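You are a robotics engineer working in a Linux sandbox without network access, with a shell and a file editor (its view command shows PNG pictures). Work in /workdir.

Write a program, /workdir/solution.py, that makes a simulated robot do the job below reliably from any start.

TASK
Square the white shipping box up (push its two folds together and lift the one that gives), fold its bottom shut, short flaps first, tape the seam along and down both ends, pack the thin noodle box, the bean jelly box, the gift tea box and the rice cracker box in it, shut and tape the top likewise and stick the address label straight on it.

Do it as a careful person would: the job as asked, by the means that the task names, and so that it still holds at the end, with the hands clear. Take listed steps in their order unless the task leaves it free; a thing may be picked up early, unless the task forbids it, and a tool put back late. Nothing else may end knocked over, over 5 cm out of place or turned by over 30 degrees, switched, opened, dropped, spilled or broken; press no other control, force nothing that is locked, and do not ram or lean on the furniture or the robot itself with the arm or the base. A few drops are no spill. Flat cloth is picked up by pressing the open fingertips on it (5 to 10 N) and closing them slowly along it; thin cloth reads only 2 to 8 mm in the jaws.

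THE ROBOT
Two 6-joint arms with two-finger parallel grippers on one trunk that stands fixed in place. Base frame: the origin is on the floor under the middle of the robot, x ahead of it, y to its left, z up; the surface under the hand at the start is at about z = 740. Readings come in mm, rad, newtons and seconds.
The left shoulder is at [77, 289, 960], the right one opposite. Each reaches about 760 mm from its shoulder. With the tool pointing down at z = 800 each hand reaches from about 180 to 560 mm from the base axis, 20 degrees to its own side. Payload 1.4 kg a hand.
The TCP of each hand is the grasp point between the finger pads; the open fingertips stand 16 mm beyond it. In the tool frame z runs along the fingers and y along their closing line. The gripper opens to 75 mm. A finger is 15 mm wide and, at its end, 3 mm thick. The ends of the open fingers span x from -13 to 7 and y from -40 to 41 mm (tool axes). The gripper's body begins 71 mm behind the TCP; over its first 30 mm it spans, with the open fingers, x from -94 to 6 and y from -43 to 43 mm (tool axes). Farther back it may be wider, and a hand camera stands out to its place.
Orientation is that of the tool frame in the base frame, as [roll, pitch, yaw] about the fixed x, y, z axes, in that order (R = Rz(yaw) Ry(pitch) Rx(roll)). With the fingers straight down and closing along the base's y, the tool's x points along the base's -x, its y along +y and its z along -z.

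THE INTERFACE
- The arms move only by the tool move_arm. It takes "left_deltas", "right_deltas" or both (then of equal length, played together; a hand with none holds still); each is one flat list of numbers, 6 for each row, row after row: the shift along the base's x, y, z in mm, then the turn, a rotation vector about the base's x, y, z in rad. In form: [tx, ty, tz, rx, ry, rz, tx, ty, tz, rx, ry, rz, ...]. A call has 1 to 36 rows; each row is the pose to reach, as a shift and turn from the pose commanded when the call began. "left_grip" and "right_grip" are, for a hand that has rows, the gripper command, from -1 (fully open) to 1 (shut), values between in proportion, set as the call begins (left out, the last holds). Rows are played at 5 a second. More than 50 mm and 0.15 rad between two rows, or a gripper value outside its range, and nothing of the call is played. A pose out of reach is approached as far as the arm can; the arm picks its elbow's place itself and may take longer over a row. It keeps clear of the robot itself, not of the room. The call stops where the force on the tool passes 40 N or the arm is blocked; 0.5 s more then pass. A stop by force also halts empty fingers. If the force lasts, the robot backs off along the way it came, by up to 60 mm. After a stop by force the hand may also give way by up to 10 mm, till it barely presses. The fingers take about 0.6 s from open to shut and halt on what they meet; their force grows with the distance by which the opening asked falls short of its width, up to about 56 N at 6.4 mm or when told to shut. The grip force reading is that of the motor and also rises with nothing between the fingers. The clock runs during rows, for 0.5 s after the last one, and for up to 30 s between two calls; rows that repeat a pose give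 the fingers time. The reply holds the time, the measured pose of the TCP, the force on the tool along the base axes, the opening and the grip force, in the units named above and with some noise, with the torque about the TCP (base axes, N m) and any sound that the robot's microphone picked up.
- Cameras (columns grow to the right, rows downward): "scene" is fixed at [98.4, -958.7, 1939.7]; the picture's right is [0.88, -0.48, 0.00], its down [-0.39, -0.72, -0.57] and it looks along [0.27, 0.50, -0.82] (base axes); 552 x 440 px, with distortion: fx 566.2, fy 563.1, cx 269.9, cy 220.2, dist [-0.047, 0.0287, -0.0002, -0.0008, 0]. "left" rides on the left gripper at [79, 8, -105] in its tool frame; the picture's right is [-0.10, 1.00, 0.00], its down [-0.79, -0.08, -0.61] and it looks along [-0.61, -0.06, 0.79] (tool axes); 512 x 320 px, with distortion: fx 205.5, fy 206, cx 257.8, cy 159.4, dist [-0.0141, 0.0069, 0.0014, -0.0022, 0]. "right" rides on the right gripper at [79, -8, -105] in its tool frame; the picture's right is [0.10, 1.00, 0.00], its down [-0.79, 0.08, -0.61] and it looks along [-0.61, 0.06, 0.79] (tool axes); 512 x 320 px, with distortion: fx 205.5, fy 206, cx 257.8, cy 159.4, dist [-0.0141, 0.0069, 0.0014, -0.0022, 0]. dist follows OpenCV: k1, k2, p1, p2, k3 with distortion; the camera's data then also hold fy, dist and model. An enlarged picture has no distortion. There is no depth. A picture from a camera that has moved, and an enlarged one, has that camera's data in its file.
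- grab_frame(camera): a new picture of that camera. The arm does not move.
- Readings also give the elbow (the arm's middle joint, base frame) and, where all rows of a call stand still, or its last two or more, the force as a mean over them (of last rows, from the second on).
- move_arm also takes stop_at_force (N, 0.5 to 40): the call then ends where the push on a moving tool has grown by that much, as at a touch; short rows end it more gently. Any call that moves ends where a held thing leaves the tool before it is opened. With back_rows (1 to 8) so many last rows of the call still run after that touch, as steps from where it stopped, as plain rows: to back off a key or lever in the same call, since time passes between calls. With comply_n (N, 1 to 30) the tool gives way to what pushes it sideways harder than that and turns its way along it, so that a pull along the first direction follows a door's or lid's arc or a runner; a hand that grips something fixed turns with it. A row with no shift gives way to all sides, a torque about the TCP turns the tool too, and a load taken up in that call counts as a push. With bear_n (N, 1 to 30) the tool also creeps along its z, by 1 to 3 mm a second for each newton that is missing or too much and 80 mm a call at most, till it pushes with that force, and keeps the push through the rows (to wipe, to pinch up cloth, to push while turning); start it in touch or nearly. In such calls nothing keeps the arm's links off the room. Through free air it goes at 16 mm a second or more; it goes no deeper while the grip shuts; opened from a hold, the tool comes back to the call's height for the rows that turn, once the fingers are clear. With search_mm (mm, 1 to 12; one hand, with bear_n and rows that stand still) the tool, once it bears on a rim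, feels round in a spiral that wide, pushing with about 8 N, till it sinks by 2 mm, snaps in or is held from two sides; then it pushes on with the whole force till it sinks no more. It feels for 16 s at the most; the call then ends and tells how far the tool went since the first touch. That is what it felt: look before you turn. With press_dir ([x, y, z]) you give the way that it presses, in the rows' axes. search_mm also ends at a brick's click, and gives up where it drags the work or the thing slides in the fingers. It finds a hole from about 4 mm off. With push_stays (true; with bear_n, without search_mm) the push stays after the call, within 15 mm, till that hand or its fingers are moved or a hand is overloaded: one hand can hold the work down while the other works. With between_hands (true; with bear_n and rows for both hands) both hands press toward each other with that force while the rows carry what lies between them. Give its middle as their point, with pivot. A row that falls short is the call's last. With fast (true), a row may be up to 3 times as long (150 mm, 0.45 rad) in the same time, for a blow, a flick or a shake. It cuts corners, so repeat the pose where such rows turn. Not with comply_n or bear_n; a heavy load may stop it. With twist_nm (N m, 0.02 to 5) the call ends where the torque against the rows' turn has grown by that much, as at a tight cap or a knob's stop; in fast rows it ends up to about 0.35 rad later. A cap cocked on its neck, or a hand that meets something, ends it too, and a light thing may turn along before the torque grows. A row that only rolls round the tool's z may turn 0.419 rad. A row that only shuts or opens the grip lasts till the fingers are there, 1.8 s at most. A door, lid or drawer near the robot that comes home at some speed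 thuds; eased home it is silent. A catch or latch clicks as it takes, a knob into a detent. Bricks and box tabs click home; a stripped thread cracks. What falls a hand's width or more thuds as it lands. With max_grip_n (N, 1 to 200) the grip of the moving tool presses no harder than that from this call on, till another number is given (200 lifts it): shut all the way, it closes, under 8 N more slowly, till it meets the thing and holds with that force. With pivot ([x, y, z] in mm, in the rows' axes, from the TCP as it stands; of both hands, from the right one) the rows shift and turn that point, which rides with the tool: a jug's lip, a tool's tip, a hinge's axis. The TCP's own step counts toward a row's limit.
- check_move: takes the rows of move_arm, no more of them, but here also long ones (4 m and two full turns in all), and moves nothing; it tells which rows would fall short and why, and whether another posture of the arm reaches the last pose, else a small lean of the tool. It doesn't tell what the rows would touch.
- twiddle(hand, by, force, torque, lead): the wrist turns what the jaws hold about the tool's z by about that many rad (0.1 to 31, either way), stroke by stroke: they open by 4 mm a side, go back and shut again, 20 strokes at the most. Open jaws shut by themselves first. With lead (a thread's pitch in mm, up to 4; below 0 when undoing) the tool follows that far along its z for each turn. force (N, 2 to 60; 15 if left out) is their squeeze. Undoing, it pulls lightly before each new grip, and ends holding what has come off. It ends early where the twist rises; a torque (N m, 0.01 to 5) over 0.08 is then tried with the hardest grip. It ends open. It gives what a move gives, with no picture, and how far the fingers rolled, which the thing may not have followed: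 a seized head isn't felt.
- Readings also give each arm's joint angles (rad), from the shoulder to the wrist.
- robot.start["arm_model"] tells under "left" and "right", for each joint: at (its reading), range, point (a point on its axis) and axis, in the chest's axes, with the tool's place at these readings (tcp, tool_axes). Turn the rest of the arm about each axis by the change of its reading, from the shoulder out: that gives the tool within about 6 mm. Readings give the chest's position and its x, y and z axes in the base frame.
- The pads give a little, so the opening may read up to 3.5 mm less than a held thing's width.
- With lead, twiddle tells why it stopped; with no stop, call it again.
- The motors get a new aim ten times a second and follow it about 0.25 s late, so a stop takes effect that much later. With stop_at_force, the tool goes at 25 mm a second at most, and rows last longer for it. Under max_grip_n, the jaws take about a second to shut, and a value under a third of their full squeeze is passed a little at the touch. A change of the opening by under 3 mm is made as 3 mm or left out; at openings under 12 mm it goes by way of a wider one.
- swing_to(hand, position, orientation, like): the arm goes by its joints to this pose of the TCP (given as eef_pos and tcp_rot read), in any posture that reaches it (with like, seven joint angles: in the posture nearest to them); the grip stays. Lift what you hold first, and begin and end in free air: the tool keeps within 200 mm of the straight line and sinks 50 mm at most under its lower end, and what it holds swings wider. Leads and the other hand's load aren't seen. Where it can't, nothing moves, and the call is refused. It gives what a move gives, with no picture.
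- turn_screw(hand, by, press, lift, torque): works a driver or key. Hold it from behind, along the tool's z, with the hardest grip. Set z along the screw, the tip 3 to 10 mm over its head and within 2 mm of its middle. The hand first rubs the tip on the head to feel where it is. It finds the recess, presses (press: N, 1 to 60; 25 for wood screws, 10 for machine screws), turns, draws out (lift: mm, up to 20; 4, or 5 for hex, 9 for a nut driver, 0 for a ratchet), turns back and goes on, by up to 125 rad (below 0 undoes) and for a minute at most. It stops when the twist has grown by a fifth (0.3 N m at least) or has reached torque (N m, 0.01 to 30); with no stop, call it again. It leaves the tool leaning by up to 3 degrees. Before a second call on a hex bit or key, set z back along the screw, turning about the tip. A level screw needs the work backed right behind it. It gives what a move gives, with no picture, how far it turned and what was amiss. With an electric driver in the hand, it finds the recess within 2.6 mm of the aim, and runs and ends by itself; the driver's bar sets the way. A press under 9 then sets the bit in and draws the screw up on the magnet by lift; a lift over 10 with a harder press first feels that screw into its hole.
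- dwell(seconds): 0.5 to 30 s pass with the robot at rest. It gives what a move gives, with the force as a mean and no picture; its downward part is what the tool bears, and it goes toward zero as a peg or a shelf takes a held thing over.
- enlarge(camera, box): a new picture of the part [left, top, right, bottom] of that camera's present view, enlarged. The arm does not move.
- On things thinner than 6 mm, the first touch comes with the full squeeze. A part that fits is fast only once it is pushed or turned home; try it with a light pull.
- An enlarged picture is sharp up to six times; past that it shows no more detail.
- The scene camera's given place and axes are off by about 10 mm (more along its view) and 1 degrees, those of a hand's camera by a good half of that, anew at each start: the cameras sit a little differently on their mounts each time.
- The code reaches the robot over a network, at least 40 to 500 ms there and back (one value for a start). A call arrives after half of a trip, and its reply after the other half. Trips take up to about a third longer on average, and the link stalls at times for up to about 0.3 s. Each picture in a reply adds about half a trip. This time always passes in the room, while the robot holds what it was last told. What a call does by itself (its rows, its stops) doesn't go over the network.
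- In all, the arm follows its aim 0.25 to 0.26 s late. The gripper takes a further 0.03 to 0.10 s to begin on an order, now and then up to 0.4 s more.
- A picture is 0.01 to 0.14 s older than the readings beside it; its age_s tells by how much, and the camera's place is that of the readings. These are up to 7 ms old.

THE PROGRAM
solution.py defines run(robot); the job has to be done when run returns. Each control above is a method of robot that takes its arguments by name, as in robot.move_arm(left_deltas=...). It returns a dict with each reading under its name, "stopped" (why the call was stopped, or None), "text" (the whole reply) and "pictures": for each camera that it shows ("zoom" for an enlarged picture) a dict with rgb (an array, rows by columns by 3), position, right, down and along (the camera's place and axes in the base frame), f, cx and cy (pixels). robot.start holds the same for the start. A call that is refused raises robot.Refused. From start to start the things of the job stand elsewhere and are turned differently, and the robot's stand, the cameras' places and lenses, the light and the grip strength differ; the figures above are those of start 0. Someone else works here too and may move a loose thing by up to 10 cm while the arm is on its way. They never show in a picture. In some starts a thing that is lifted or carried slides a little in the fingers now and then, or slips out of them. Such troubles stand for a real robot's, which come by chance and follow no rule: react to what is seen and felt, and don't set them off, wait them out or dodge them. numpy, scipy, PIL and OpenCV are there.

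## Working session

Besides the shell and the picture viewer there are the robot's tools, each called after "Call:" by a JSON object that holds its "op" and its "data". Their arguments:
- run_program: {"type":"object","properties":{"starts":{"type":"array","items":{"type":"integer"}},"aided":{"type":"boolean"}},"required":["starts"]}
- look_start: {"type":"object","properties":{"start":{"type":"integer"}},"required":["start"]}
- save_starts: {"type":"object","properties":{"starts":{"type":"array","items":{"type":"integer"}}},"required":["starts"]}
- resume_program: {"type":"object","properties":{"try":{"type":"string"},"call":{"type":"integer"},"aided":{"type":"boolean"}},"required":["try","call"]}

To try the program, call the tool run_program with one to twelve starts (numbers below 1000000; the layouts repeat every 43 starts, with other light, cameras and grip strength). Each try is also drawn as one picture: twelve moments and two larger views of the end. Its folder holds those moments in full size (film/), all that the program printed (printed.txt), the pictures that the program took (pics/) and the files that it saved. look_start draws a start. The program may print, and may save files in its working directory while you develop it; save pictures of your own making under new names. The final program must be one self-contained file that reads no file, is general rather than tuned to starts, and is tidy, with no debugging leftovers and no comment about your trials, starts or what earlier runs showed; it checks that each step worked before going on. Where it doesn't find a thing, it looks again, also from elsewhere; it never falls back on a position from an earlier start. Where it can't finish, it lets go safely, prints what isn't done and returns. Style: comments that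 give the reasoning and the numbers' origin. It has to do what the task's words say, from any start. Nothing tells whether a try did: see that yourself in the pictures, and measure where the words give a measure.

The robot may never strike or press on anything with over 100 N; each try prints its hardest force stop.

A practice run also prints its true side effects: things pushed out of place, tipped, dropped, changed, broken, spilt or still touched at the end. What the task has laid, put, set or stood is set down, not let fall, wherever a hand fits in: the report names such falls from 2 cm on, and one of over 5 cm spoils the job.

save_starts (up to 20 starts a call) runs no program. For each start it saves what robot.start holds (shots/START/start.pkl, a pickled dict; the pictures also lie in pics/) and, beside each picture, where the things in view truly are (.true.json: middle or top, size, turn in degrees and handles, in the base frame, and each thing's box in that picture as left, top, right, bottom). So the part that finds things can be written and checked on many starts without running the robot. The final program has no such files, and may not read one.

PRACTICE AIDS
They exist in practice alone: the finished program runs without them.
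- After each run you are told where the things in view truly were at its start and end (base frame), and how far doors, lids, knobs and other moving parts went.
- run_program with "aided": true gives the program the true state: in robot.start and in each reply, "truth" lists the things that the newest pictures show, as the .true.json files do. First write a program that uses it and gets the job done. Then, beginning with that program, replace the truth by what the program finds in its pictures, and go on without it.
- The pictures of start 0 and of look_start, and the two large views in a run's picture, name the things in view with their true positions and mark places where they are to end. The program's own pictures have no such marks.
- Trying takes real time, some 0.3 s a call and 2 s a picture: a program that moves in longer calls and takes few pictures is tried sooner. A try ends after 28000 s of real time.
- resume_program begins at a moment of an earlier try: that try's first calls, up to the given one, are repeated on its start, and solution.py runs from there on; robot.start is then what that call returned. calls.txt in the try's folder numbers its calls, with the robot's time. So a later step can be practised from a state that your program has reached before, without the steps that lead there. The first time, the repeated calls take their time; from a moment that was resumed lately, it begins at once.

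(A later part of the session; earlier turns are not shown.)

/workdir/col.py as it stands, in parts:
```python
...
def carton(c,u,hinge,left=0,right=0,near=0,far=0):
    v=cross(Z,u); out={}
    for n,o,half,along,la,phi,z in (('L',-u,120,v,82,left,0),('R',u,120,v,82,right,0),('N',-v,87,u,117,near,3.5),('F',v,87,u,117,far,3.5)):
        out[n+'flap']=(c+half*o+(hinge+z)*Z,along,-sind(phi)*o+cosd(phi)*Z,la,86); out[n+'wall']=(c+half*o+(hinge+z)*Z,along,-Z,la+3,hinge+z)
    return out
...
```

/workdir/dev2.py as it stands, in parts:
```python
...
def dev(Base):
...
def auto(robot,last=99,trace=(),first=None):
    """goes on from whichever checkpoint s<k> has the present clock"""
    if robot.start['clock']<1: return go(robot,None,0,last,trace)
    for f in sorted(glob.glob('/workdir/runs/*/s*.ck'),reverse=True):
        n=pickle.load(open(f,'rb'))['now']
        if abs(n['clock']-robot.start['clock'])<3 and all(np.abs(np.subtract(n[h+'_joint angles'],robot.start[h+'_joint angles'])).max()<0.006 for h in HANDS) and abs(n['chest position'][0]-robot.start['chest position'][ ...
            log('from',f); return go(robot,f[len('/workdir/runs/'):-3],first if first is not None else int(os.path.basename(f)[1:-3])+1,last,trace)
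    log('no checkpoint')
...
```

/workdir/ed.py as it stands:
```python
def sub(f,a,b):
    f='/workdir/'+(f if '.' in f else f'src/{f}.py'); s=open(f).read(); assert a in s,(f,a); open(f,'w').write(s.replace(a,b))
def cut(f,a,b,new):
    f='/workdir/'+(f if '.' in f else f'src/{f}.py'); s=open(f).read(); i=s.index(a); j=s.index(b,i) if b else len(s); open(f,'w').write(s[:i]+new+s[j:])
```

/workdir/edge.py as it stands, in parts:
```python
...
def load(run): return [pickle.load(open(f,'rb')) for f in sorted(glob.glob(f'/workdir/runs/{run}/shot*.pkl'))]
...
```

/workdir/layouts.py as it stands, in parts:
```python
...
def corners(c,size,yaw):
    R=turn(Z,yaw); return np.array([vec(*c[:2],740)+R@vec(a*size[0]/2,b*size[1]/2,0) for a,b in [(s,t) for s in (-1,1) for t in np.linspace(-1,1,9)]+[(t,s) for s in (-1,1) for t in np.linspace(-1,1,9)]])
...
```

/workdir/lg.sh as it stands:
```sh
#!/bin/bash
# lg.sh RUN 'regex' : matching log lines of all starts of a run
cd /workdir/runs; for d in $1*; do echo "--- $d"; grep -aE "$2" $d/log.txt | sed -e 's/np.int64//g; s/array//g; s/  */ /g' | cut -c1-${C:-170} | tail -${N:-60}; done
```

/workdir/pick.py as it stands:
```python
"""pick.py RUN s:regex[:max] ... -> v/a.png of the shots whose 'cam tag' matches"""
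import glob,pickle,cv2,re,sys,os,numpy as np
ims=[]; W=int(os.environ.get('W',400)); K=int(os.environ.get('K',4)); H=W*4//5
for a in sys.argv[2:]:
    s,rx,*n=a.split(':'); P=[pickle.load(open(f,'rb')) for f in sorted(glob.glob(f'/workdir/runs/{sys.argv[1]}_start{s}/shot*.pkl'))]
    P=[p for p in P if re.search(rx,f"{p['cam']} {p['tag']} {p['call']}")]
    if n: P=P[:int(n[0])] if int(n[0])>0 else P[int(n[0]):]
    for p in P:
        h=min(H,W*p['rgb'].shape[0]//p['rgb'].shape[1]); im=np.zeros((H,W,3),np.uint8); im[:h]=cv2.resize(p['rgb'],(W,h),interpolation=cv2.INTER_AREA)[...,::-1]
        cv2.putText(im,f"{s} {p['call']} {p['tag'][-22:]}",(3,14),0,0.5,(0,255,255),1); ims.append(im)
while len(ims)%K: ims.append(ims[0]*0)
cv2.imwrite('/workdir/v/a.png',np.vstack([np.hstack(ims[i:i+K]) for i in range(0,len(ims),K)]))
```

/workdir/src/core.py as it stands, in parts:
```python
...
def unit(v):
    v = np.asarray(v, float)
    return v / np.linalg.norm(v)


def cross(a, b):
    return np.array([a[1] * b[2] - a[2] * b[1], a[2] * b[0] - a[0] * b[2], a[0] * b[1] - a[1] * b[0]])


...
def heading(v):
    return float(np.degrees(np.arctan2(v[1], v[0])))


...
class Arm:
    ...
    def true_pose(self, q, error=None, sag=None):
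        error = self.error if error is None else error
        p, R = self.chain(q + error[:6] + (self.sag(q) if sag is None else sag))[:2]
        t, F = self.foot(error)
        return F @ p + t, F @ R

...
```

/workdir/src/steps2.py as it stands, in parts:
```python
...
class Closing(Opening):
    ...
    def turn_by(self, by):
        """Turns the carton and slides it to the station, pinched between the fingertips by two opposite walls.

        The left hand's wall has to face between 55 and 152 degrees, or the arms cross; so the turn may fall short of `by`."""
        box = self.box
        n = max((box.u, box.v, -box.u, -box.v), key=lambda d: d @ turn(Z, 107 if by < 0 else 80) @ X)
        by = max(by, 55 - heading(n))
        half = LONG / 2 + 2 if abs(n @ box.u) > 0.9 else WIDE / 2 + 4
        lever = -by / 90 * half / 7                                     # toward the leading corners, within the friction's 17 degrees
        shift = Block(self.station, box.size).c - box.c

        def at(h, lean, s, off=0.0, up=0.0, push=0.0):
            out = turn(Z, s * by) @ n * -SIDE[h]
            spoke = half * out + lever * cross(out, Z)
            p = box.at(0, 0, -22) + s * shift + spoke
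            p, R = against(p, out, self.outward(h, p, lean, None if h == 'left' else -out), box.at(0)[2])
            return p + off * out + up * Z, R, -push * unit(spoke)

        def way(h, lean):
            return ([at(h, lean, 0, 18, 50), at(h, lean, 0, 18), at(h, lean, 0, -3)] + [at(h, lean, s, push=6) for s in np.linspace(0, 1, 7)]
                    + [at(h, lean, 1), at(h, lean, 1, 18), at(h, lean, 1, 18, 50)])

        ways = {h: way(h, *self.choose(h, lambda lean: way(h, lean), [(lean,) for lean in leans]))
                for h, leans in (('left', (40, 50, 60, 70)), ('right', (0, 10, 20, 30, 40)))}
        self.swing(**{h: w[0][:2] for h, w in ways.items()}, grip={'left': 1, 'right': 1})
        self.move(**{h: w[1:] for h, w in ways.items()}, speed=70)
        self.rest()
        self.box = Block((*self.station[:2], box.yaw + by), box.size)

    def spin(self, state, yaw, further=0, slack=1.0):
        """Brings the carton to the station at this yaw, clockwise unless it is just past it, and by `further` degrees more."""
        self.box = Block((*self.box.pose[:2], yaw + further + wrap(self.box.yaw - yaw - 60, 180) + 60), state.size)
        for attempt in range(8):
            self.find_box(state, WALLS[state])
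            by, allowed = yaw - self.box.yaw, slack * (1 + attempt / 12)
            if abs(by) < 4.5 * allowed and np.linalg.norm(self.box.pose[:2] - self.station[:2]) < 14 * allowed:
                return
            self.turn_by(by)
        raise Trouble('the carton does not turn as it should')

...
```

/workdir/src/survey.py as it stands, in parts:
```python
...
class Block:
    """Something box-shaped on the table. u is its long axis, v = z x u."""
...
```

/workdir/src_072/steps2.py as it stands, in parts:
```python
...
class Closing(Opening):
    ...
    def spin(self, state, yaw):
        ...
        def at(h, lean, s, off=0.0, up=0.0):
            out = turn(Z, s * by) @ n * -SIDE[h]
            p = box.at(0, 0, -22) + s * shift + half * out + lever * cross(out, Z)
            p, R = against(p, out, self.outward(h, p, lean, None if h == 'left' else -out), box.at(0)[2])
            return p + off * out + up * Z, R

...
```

```bash
cd /workdir && grep -a "turn_by" runs/074_start3/moves.txt | sed 's/  */ /g' | awk '$1>585 && $1<626 || $1>700 && $1<724' | cut -c1-210; grep -a "true box\|find the carton" runs/074_start3/log.txt | head -12 | sed 's/array//; s/  */ /g' | cut -c1-120
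```

```text
591 1044.2 turn_by:244 l tip=[412. -86. 874.6] d=[-1.6 0.9 1.9] F=[-0.8 0.4 -0.2] g=0.0 r tip=[ 387.9 -378.5 873.7] d=[-0.5 0.7 1.1] F=[-0.4 0.3 0.5] g=0.0 
592 1051.1 turn_by:245 l tip=[ 500.8 -125.3 866. ] d=[-1.2 0.6 -6.9] F=[ 1.3 -1. -2.6] g=0.0 r tip=[ 310. -350.4 869.4] d=[-1.8 1. -3.1] F=[-0.6 0.8 -2.4] g=0.0 
598 1062.8 turn_by:244 l tip=[ 318.7 -168.8 871.4] d=[-1.6 1.8 -0.6] F=[-1.1 4.5 -0.4] g=0.0 r tip=[ 518.1 -304.5 874.8] d=[0.8 1.2 2.3] F=[ 0.4 -0.1 0.8] g=0.0 
599 1070.7 turn_by:245 l tip=[ 473.8 -146.5 840.5] d=[-1.1 1.3 -7.5] F=[-0.1 0.6 -2.6] g=0.0 r tip=[ 322.8 -318.5 844.4] d=[-2.5 1.9 -2.8] F=[ 1.4 -0.3 -4.8] g=0.0 
600 1071.7 turn_by:245 l tip=[ 474.7 -146.3 865.2] d=[-0.8 0.6 -7.6] F=[-5. 4.2 -2.7] g=0.0 r tip=[ 324.4 -319.7 868.9] d=[-1.2 1. -3.3] F=[ 0.2 1.4 -1.8] g=0.0 
606 1083.1 turn_by:244 l tip=[ 430. -126.8 874.7] d=[-1.2 -0. 2.1] F=[-1.2 0.8 0.1] g=0.0 r tip=[ 330.1 -330. 872.3] d=[-0.6 0.1 -0.1] F=[ 1.2 -1.8 2.1] g=0.0 
607 1088.5 turn_by:245 l tip=[ 465.3 -139.7 866.1] d=[-0.5 1. -6.8] F=[ 2.4 -3.6 -1. ] g=0.0 r tip=[ 333.2 -327.1 870.2] d=[-2.1 0.1 -2.4] F=[-0.5 1.6 -1.8] g=0.0 
613 1099.1 turn_by:244 l tip=[ 279.7 -150. 874.8] d=[ 0.7 -0.6 2. ] F=[-0.2 2.1 0.1] g=0.0 r tip=[ 516.2 -322.2 873.7] d=[-1.8 0.9 0.8] F=[-1.1 -1. 0. ] g=0.0 
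614 1106.3 turn_by:245 l tip=[411.5 -87.2 867. ] d=[-1.2 1.3 -5.1] F=[ 2.4 -2.9 -2.1] g=0.0 r tip=[ 389. -380.1 868.7] d=[-2.3 0.9 -4. ] F=[-1.7 0.3 -1.8] g=0.0 
620 1117.0 turn_by:244 l tip=[370.1 -89.4 875.1] d=[-1. 0.2 2.9] F=[0.6 0.5 0. ] g=0.0 r tip=[ 400.6 -379.5 873.9] d=[-0.6 0.6 1.5] F=[-1.2 0.5 -0.7] g=0.0 
621 1122.5 turn_by:245 l tip=[401.5 -88.9 867.4] d=[-1.9 -0.7 -5. ] F=[-0.2 0.3 -1.4] g=0.0 r tip=[ 397. -380. 868.5] d=[-1.5 1.2 -4.5] F=[-1. 0.7 -1.1] g=0.0 
703 1300.9 turn_by:244 l tip=[386.5 -85.7 873. ] d=[ 0.3 -0.6 0.8] F=[ 0.2 -0.6 0.9] g=0.0 r tip=[ 398.1 -376.9 874.5] d=[-0.4 0.8 2.1] F=[-3.4 0.9 0.1] g=0.0 
704 1307.7 turn_by:245 l tip=[ 502.7 -126.1 865.2] d=[-1. -0. -7.6] F=[-5.4 3.9 -2.6] g=0.0 r tip=[ 308.3 -350.2 870.5] d=[-2.2 0.6 -2.1] F=[-3.1 3.2 -2.6] g=0.0 
710 1319.1 turn_by:244 l tip=[ 317.9 -174.9 871.5] d=[-0.9 1.5 -0.8] F=[-3. 5.6 -0.6] g=0.0 r tip=[ 498.4 -311.3 873.4] d=[-1. 1.7 1. ] F=[-3.5 -0.1 -1.6] g=0.0 
711 1325.8 turn_by:245 l tip=[ 414.7 -121. 866.5] d=[-0.9 0.7 -5.5] F=[ 0.1 0.6 -3. ] g=0.0 r tip=[ 382.7 -346.9 869.8] d=[-2.6 0.5 -3. ] F=[ 0.9 0.3 -1.9] g=0.0 
717 1337.3 turn_by:244 l tip=[ 368.2 -125. 872.2] d=[-2. 0.5 -0.2] F=[-0.7 1.5 0.3] g=0.0 r tip=[ 409.7 -347.9 874.6] d=[-1. 0.1 1.5] F=[-4.1 0.2 -0.1] g=0.0 
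718 1342.8 turn_by:245 l tip=[ 408.3 -120.5 866.6] d=[-1.3 0.6 -5.6] F=[-0.4 -0.2 -3.4] g=0.0 r tip=[ 389.6 -347.3 869. ] d=[-2.4 0.4 -3.8] F=[-1.3 1.1 -1.3] g=0.0 
[215 416s] find the carton (([ 401.9, -232.6, -87.6, 0. ]), 221, 396, 75)
[221 416s] find the carton (([ 401.8, -232.9, 92.4, 0. ]), 226, 396, 77)
[228 439s] find the carton (([ 415. , -247.6, 48.4, 0. ]), 212, 396, 63)
[236 458s] find the carton (([ 393.4, -233.9, -33.8, 0. ]), 181, 327, 55)
[243 476s] find the carton (([ 397.9, -234. , -92.5, 0. ]), 201, 396, 62)
[279 560s] find the carton (([ 397.5, -232.8, -92.5, 0. ]), 190, 396, 50)
[285 560s] find the carton (([ 397.4, -232.8, -92.5, 0. ]), 191, 396, 51)
 true box [ 406.5 -232. 876.5] 87.0
 true box [ 433.5 -233.5 869.5] 89.3
[302 587s] find the carton (([ 387.4, -232.4, -90.3, 0. ]), 156, 292, 46)
 true box [ 438.5 -231. 829. ] 88.8
 true box [ 403. -234. 798.5] 87.2
```

View /workdir/runs/074_start3/film.png

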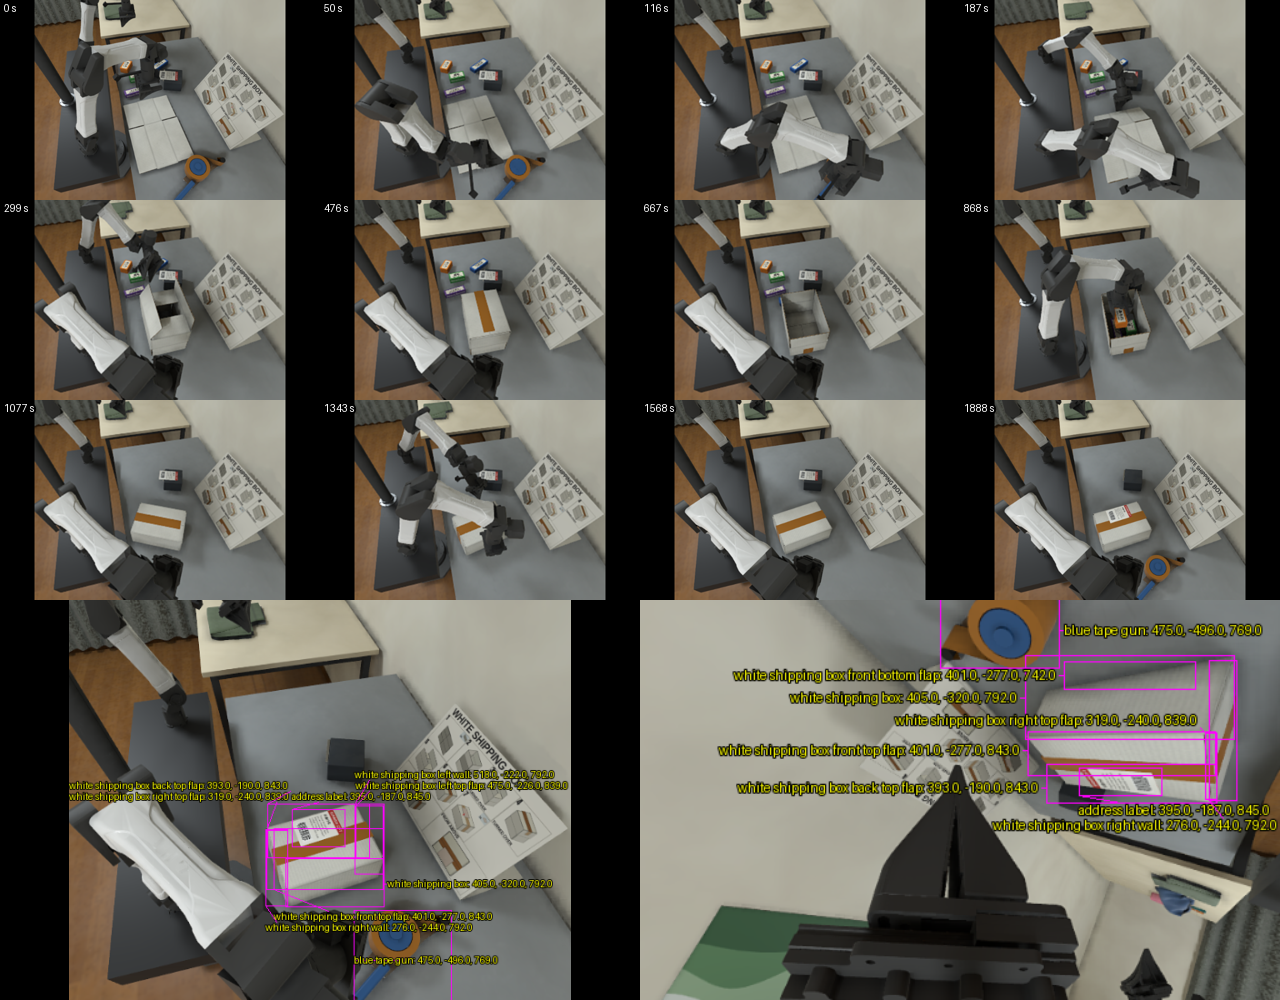

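```bash
cd /workdir && python3 - <<'E'
from ed import *
cut('steps2',"        lever = -by / 90 * half / 7","        shift = Block(self.station","""        # The tips' friction turns the empty carton. The packed one takes about 0.45 N m, so they also push toward the leading corners.
        pinch, lever = (6, 0) if self.goods else (9, np.clip(-by / 8, -1, 1) * half / 5)
""")
sub('steps2',"""            spoke = half * out + lever * cross(out, Z)
            p = box.at(0, 0, -22) + s * shift + spoke
""","""            p = box.at(0, 0, -22) + s * shift + half * out + lever * cross(out, Z)
""")
sub('steps2',"R, -push * unit(spoke)","R, -push * out")
sub('steps2',"at(h, lean, s, push=6)","at(h, lean, s, push=pinch)")
sub('steps2',"slack * (1 + attempt / 12)","slack * (1 + attempt / 6)")
E
cat > solution.py <<'E'
import sys; sys.path.insert(0,'/workdir')
from dev2 import *
def run(robot): auto(robot,13,(),11)
E
```

```text
(no output)
```

Call:
{"op": "resume_program", "data": {"try": "074_start3", "call": 587, "aided": true}}

```text
start 3: the program ran to its end; ended at 1323 s after 143 calls; force stops 0; side effects: none; picture: runs/075_start3/film.png
truly, at the start (base frame, mm): thin noodle box middle [514.0, 259.0, 754.0], turned -147.0 degrees; white shipping box inside top [319.0, -133.0, 828.0], turned -87.0 degrees; bean jelly box middle [308.0, 61.0, 755.0], turned 8.0 degrees; gift tea box middle [341.0, 178.0, 760.0], turned 3.0 degrees; rice cracker box middle [289.0, 296.0, 760.0], turned -120.0 degrees; address label middle [529.0, 90.0, 815.0], turned -110.0 degrees; white shipping box left bottom flap middle [271.0, -100.0, 749.0], turned to 0.0 degrees (shut 90.0, open 0.0); white shipping box left wall middle [361.0, -95.0, 749.0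], turned to 2.0 degrees (shut 90.0, open 0.0); white shipping box front bottom flap middle [269.0, -136.0, 742.0], turned to 0.0 degrees (shut 90.0, open 0.0); white shipping box left top flap middle [451.0, -90.0, 749.0], turned to 0.0 degrees (shut 90.0, open 0.0); white shipping box front top flap middle [457.0, -124.0, 742.0], turned to 0.0 degrees (shut 90.0, open 0.0); white shipping box back wall middle [373.0, -300.0, 752.0], turned to 178.0 degrees (shut 90.0, open 0.0); white shipping box back bottom flap middle [280.0, -305.0, 752.0], turned to 0.0 degrees (shut 90.0, open 0.0); white shipping box right bottom flap middle [286.0, -340.0, 745.0], turned to -0.0 degrees (shut 90.0, open 0.0); white shipping box back top flap middle [467.0, -294.0, 752.0], turned to 0.0 degrees (shut 90.0, open 0.0); white shipping box right wall middle [375.0, -335.0, 745.0], turned to 2.0 degrees (shut 90.0, open 0.0)
truly, at the end (base frame, mm): white shipping box middle [406.0, -321.0, 792.0], turned 177.0 degrees; address label middle [420.0, -177.0, 845.0], turned -86.0 degrees; blue tape gun middle [477.0, -495.0, 769.0], turned 30.0 degrees; white shipping box front top flap middle [408.0, -278.0, 843.0], turned to 90.2 degrees (shut 90.0, open 0.0); white shipping box right top flap middle [332.0, -230.0, 839.0], turned to 89.9 degrees (shut 90.0, open 0.0); white shipping box left top flap middle [489.0, -239.0, 839.0], turned to 89.9 degrees (shut 90.0, open 0.0); white shipping box front bottom flap middle [408.0, -278.0, 742.0], turned to 90.0 degrees (shut 90.0, open 0.0); white shipping box right wall middle [289.0, -227.0, 792.0], turned to 89.8 degrees (shut 90.0, open 0.0); white shipping box back top flap middle [413.0, -191.0, 843.0], turned to 90.2 degrees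 (shut 90.0, open 0.0); white shipping box left wall middle [532.0, -241.0, 792.0], turned to 89.8 degrees (shut 90.0, open 0.0)
truly, parts that move: white shipping box left bottom flap turns from 90 (shut) to 0 (open) degrees: 0 at the start, 0 to 90 on the way, 89.7 at the end; white shipping box left wall turns from 90 (shut) to 0 (open) degrees: 2 at the start, 2 to 89.8 on the way, 89.8 at the end; white shipping box front bottom flap turns from 90 (shut) to 0 (open) degrees: 0 at the start, 0 to 90.3 on the way, 90 at the end; white shipping box left top flap turns from 90 (shut) to 0 (open) degrees: 0 at the start, 0 to 101.6 on the way, 89.9 at the end; white shipping box front top flap turns from 90 (shut) to 0 (open) degrees: 0 at the start, -0.8 to 90.3 on the way, 90.2 at the end; white shipping box back wall turns from 90 (shut) to 0 (open) degrees: 178 at the start, 90.2 to 178 on the way, 90.2 at the end; white shipping box back bottom flap turns from 90 (shut) to 0 (open) degrees: 0 at the start, 0 to 90.3 on the way, 90 at the end; white shipping box right bottom flap turns from 90 (shut) to 0 (open) degrees: -0 at the start, -0 to 90 on the way, 89.7 at the end
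```

```bash
cd /workdir && C=150 N=90 ./lg.sh 075 '==|FAILED|CRASH|GAVE|DONE|strip |find the carton|band|label|heard: (thud|cl)|pressed' | grep -v checkpoint; python3 pick.py 075 '3:take_label|stick_label \d+'
```

```text
--- 075_start3
== 11 taping the top
[590 1037s] find the carton (([ 398.6, -233. , -92.6, 0. ]), 174, 256, 82)
[592 1037s] strip True True False False
[596 1037s] find the carton (([ 398.6, -232.9, 87.4, 0. ]), 175, 256, 83)
[602 1058s] find the carton (([ 404.7, -240. , 50.9, 0. ]), 155, 256, 71)
[609 1078s] find the carton (([ 394. , -235.8, -30.4, 0. ]), 142, 222, 63)
[616 1097s] find the carton (([ 405.8, -232.4, -94.9, 0. ]), 176, 256, 83)
[618 1097s] strip False False True True
[653 1182s] find the carton (([ 405.6, -230.7, -94.8, 0. ]), 166, 256, 73)
[659 1199s] find the carton (([ 404.1, -231.8, -93.8, 0. ]), 169, 256, 77)
[661 1199s] strip True True True True
== 12 sticking the label on
[665 1199s] find the carton (([ 404. , -231.8, 86. , 0. ]), 172, 256, 78)
[671 1219s] find the carton (([ 404. , -238.7, 50.4, 0. ]), 148, 256, 65)
[677 1236s] find the carton (([ 402.2, -234.1, -3. , 0. ]), 169, 256, 84)
[679 1240s] find the label (([520. , 84.9, -20.1, 0. ]), 26, 30, 17)
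[679 1240s] label [520. 84.9 -20.1] (-35, 24) 0.76
[690 1260s] label off
 true label ([476, 109, 863], -109, 38)
[695 1265s] label held
[698 1271s] label laid
[709 1298s] find the carton (([ 401.8, -233.8, -2.5, 0. ]), 164, 256, 76)
[711 1298s] find the label on the carton (([ 412.5, -174.7, 3.3, 0. ]), 59, 72, 36)
[711 1298s] band [ 412.5 -174.7 3.3] [ 401.8 -233.8 -2.5]
 true label ([420, -177, 845], -86, 0)
== 13 putting the tape gun back
DONE
```

View /workdir/v/a.png

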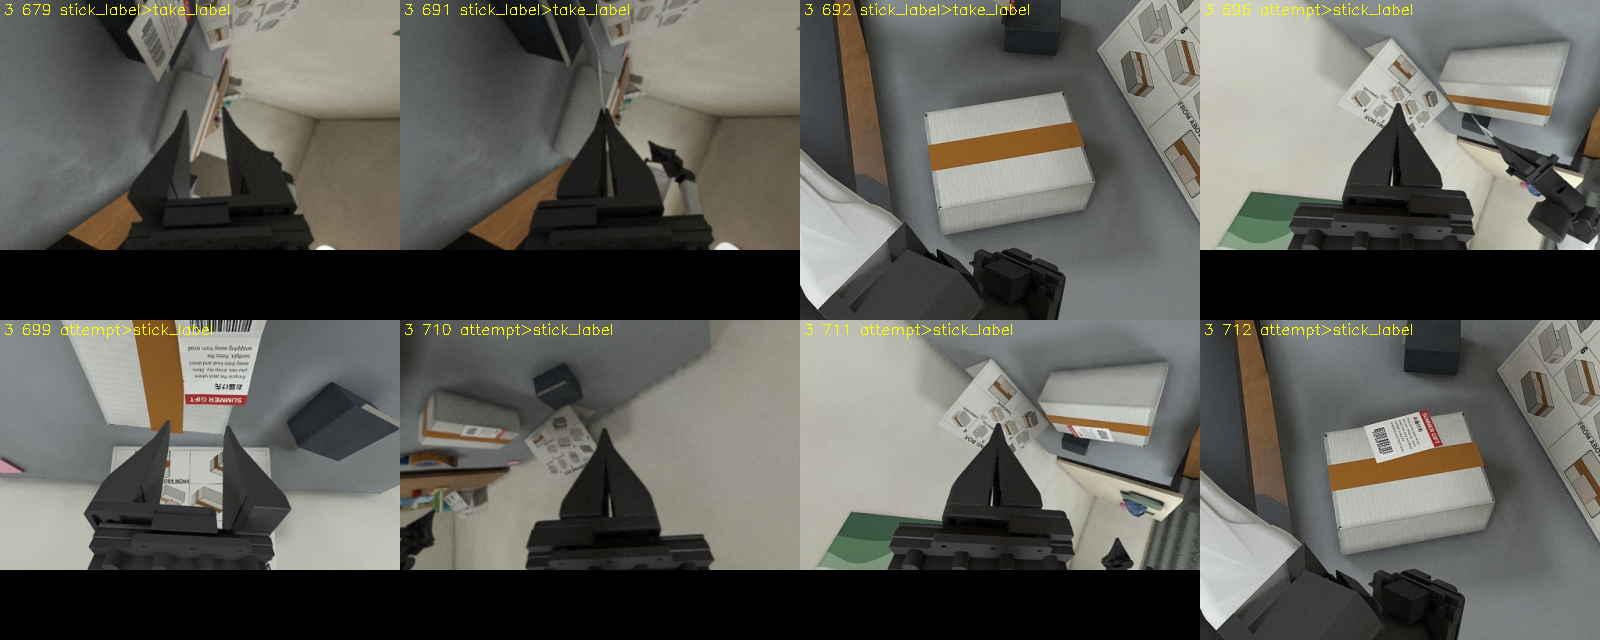

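```bash
cd /workdir && cat > /tmp/c.py <<'E'
import sys; sys.path.insert(0,'/workdir')
from dev2 import *
for run,lo in (('074',920),('075',676)):
    b=dev(Job)(None,f'/workdir/runs/{run}_start3/s12.ck')
    for f in sorted(glob.glob(f'/workdir/runs/{run}_start3/shot*.pkl')):
        p=pickle.load(open(f,'rb'))
        if p['call']>lo and 'address label' in p['fresh']:
            t=p['truth']['address label']; P,R=b.arm['left'].true_pose(np.array(p['state']['left_joint angles'])[Arm.JOINTS])
            print(run,p['call'],p['cam'],t['centre'],t['yaw'],t.get('tilt'),'| tip',P+16*R[:,2],'z',round(heading(R[:,2]),1),'y',R[:,1].round(3).tolist())
E
python3 /tmp/c.py; awk '$1>679 && $1<709' runs/075_start3/moves.txt | sed 's/  */ /g' | cut -c1-120
```

```text
074 921 right [529.0, 90.0, 815.0] -110.0 0 | tip [ 323.   335.  1100.2] z -17.2 y [0.531, 0.822, 0.205]
074 923 left [529.0, 90.0, 815.0] -110.0 0 | tip [435.7 120.2 891.7] z -46.5 y [0.382, -0.13, 0.915]
074 933 left [471.0, 112.0, 866.0] -109.0 37 | tip [432.7 118.4 891.3] z -47.3 y [0.379, -0.142, 0.914]
074 934 scene [471.0, 112.0, 866.0] -109.0 37 | tip [432.7 118.4 891.3] z -47.3 y [0.379, -0.142, 0.914]
074 936 right [402.0, -186.0, 892.0] -84.0 39 | tip [ 363.5 -193.1  916.4] z -21.8 y [0.424, 0.039, 0.905]
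074 939 right [397.0, -187.0, 856.0] -84.0 7 | tip [ 346.7 -196.9  860.2] z -21.8 y [0.422, 0.043, 0.906]
074 947 scene [395.0, -187.0, 845.0] -84.0 0 | tip [ 322.4  333.9 1097.8] z -17.4 y [0.535, 0.819, 0.206]
074 948 left [395.0, -187.0, 845.0] -84.0 0 | tip [ 322.4  333.9 1097.8] z -17.4 y [0.535, 0.819, 0.206]
074 949 right [395.0, -187.0, 845.0] -84.0 0 | tip [ 322.4  333.9 1097.8] z -17.4 y [0.535, 0.819, 0.206]
074 950 left [395.0, -187.0, 845.0] -84.0 0 | tip [ 322.4  333.9 1097.8] z -17.4 y [0.535, 0.819, 0.206]
074 951 right [395.0, -187.0, 845.0] -84.0 0 | tip [ 322.4  333.9 1097.8] z -17.4 y [0.535, 0.819, 0.206]
074 952 scene [395.0, -187.0, 845.0] -84.0 0 | tip [ 322.4  333.9 1097.8] z -17.4 y [0.535, 0.819, 0.206]
074 954 right [395.0, -187.0, 845.0] -84.0 0 | tip [ 322.4  333.9 1097.8] z -17.4 y [0.535, 0.819, 0.206]
074 968 right [395.0, -187.0, 845.0] -84.0 0 | tip [ 322.5  334.1 1098.2] z -17.4 y [0.534, 0.82, 0.205]
074 969 scene [395.0, -187.0, 845.0] -84.0 0 | tip [ 322.5  334.1 1098.2] z -17.4 y [0.534, 0.82, 0.205]
075 677 right [529.0, 90.0, 815.0] -110.0 0 | tip [ 323.   334.6 1102.7] z -17.4 y [0.532, 0.821, 0.207]
075 679 left [529.0, 90.0, 815.0] -110.0 0 | tip [436.8 120.7 892. ] z -56.9 y [0.379, -0.135, 0.916]
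075 691 left [476.0, 109.0, 863.0] -109.0 38 | tip [431.6 117.3 891.2] z -57.3 y [0.379, -0.136, 0.915]
075 692 scene [476.0, 109.0, 863.0] -109.0 38 | tip [431.6 117.3 891.2] z -57.3 y [0.379, -0.136, 0.915]
075 696 right [429.0, -180.0, 888.0] -86.0 39 | tip [ 382.9 -191.   916.3] z -40.5 y [0.421, -0.021, 0.907]
075 699 right [422.0, -178.0, 855.0] -86.0 6 | tip [ 364.3 -189.9  859. ] z -40.5 y [0.418, -0.026, 0.908]
075 707 scene [420.0, -177.0, 845.0] -86.0 0 | tip [ 321.7  334.9 1097.6] z -17.4 y [0.534, 0.821, 0.203]
075 708 left [420.0, -177.0, 845.0] -86.0 0 | tip [ 321.7  334.9 1097.6] z -17.4 y [0.534, 0.821, 0.203]
075 709 right [420.0, -177.0, 845.0] -86.0 0 | tip [ 321.7  334.9 1097.6] z -17.4 y [0.534, 0.821, 0.203]
075 710 left [420.0, -177.0, 845.0] -86.0 0 | tip [ 321.7  334.9 1097.6] z -17.4 y [0.534, 0.821, 0.203]
075 711 right [420.0, -177.0, 845.0] -86.0 0 | tip [ 321.7  334.9 1097.6] z -17.4 y [0.534, 0.821, 0.203]
075 712 scene [420.0, -177.0, 845.0] -86.0 0 | tip [ 321.7  334.9 1097.6] z -17.4 y [0.534, 0.821, 0.203]
075 714 right [420.0, -177.0, 845.0] -86.0 0 | tip [ 321.7  334.9 1097.6] z -17.4 y [0.534, 0.821, 0.203]
075 728 right [420.0, -177.0, 845.0] -86.0 0 | tip [ 321.8  335.  1097.9] z -17.4 y [0.534, 0.821, 0.204]
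075 729 scene [420.0, -177.0, 845.0] -86.0 0 | tip [ 321.8  335.  1097.9] z -17.4 y [0.534, 0.821, 0.204]
680 1241.9 take_label:241 l tip=[450.3 109.6 825.1] d=[-1.8 0.5 0.8] F=[-1.3 1.5 4.4] g=30.0 
681 1242.8 take_label:242 l tip=[453.2 109.8 825.8] d=[-1. 0.2 1.6] F=[-1.3 0.2 1.8] g=30.0 
682 1243.7 take_label:242 l tip=[451.7 108.1 821.7] d=[-1.6 -1.1 -1. ] F=[ 1.3 0.2 -4.5] g=30.0 
683 1244.5 take_label:242 l tip=[452.9 109.9 823. ] d=[-1. -0.9 -2.6] F=[ 0.8 -0.5 -0.1] g=30.0 
684 1245.9 take_label:241 l tip=[479.7 100.3 816.8] d=[-1.1 1. 1.8] F=[-2.2 0.9 -0.1] g=30.0 
685 1246.8 take_label:242 l tip=[479.8 98.6 813.4] d=[-0.9 0.7 0.5] F=[-2.9 1.9 3.9] g=30.0 
686 1247.5 take_label:242 l tip=[481.3 100.1 814.3] d=[-0.8 0.9 -0.9] F=[-0.1 -0.8 -1.6] g=30.0 
687 1248.4 take_label:242 l tip=[480.7 98.7 814.1] d=[-0.5 0.7 -1.7] F=[ 0.4 0.6 -1.5] g=30.0 
688 1255.4 take_label:243 l tip=[482.8 97.6 821.1] d=[ 1.6 -0.1 5.6] F=[-0.1 0.7 1.5] g=0.8 
689 1257.0 take_label:244 l tip=[471.3 102.6 828.8] d=[ 0.1 0.2 -1.3] F=[ 0. -1.1 -2.8] g=0.6 
690 1260.3 take_label:245 l tip=[431.6 117.3 891.2] d=[ 0.5 -0.1 -0.8] F=[ 2.1 -1. -3.5] g=0.6 
693 1263.2 stick_label:253 l tip=[ 382. -189.7 918.2] d=[-0.7 1.3 1.6] F=[-1.9 5.9 0.5] g=0.6 
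694 1264.1 stick_label:254 l tip=[ 381.4 -191.9 916.5] d=[-0.8 1.1 1.2] F=[-2.4 6.9 1.9] g=0.6 
695 1264.9 stick_label:254 l tip=[ 382.9 -191. 916.3] d=[-1. 0.5 0.7] F=[-0.5 2.4 1.4] g=0.6 
697 1268.3 stick_label:257 l tip=[ 364.3 -189.9 859. ] d=[0.8 0.2 2.4] F=[-0.3 1. 0.4] g=0.6 
698 1271.4 stick_label:260 r tip=[ 447.2 -193.5 914. ] d=[-1.8 1. -0.4] F=[-9.1 -2.7 -2.4] g=49.0 
700 1278.6 stick_label:262 r tip=[ 403.9 -192.6 845.7] d=[ 5.6 3.5 14.9] F=[ 0.5 -0.8 6.7] g=49.0 
701 1280.2 stick_label:263 l tip=[ 364.5 -188.9 857.4] d=[ 1.1 1.6 -0.1] F=[ 0.5 -1. -0.4] g=10.0 
702 1282.0 stick_label:265 l tip=[ 345.6 -172.6 865.2] d=[ 0.9 0.1 -3.6] F=[ 1. -2. -2.] g=10.0 
703 1283.9 stick_label:266 l tip=[ 346.6 -115.4 924.5] d=[-0.3 -1.4 -1. ] F=[ 2.1 -5.9 -3.2] g=10.0 
704 1287.7 rest:57 l tip=[ 321.7 333.6 1096.9] d=[ 0.8 -0.6 -3.1] F=[-0.1 0.5 -3.3] g=0.0 
705 1294.7 stick_label:268 r tip=[ 354.5 -189.2 900.8] d=[-2.3 0.9 -4. ] F=[ 0.2 -0.7 -1.6] g=49.0 
706 1297.9 rest:57 l tip=[ 321.7 334.9 1097.6] d=[ 0.6 0.3 -2.8] F=[-0.3 -0.4 -0.9] g=0.0 r tip=[ 354.5 -550.9 1028.1] d
```

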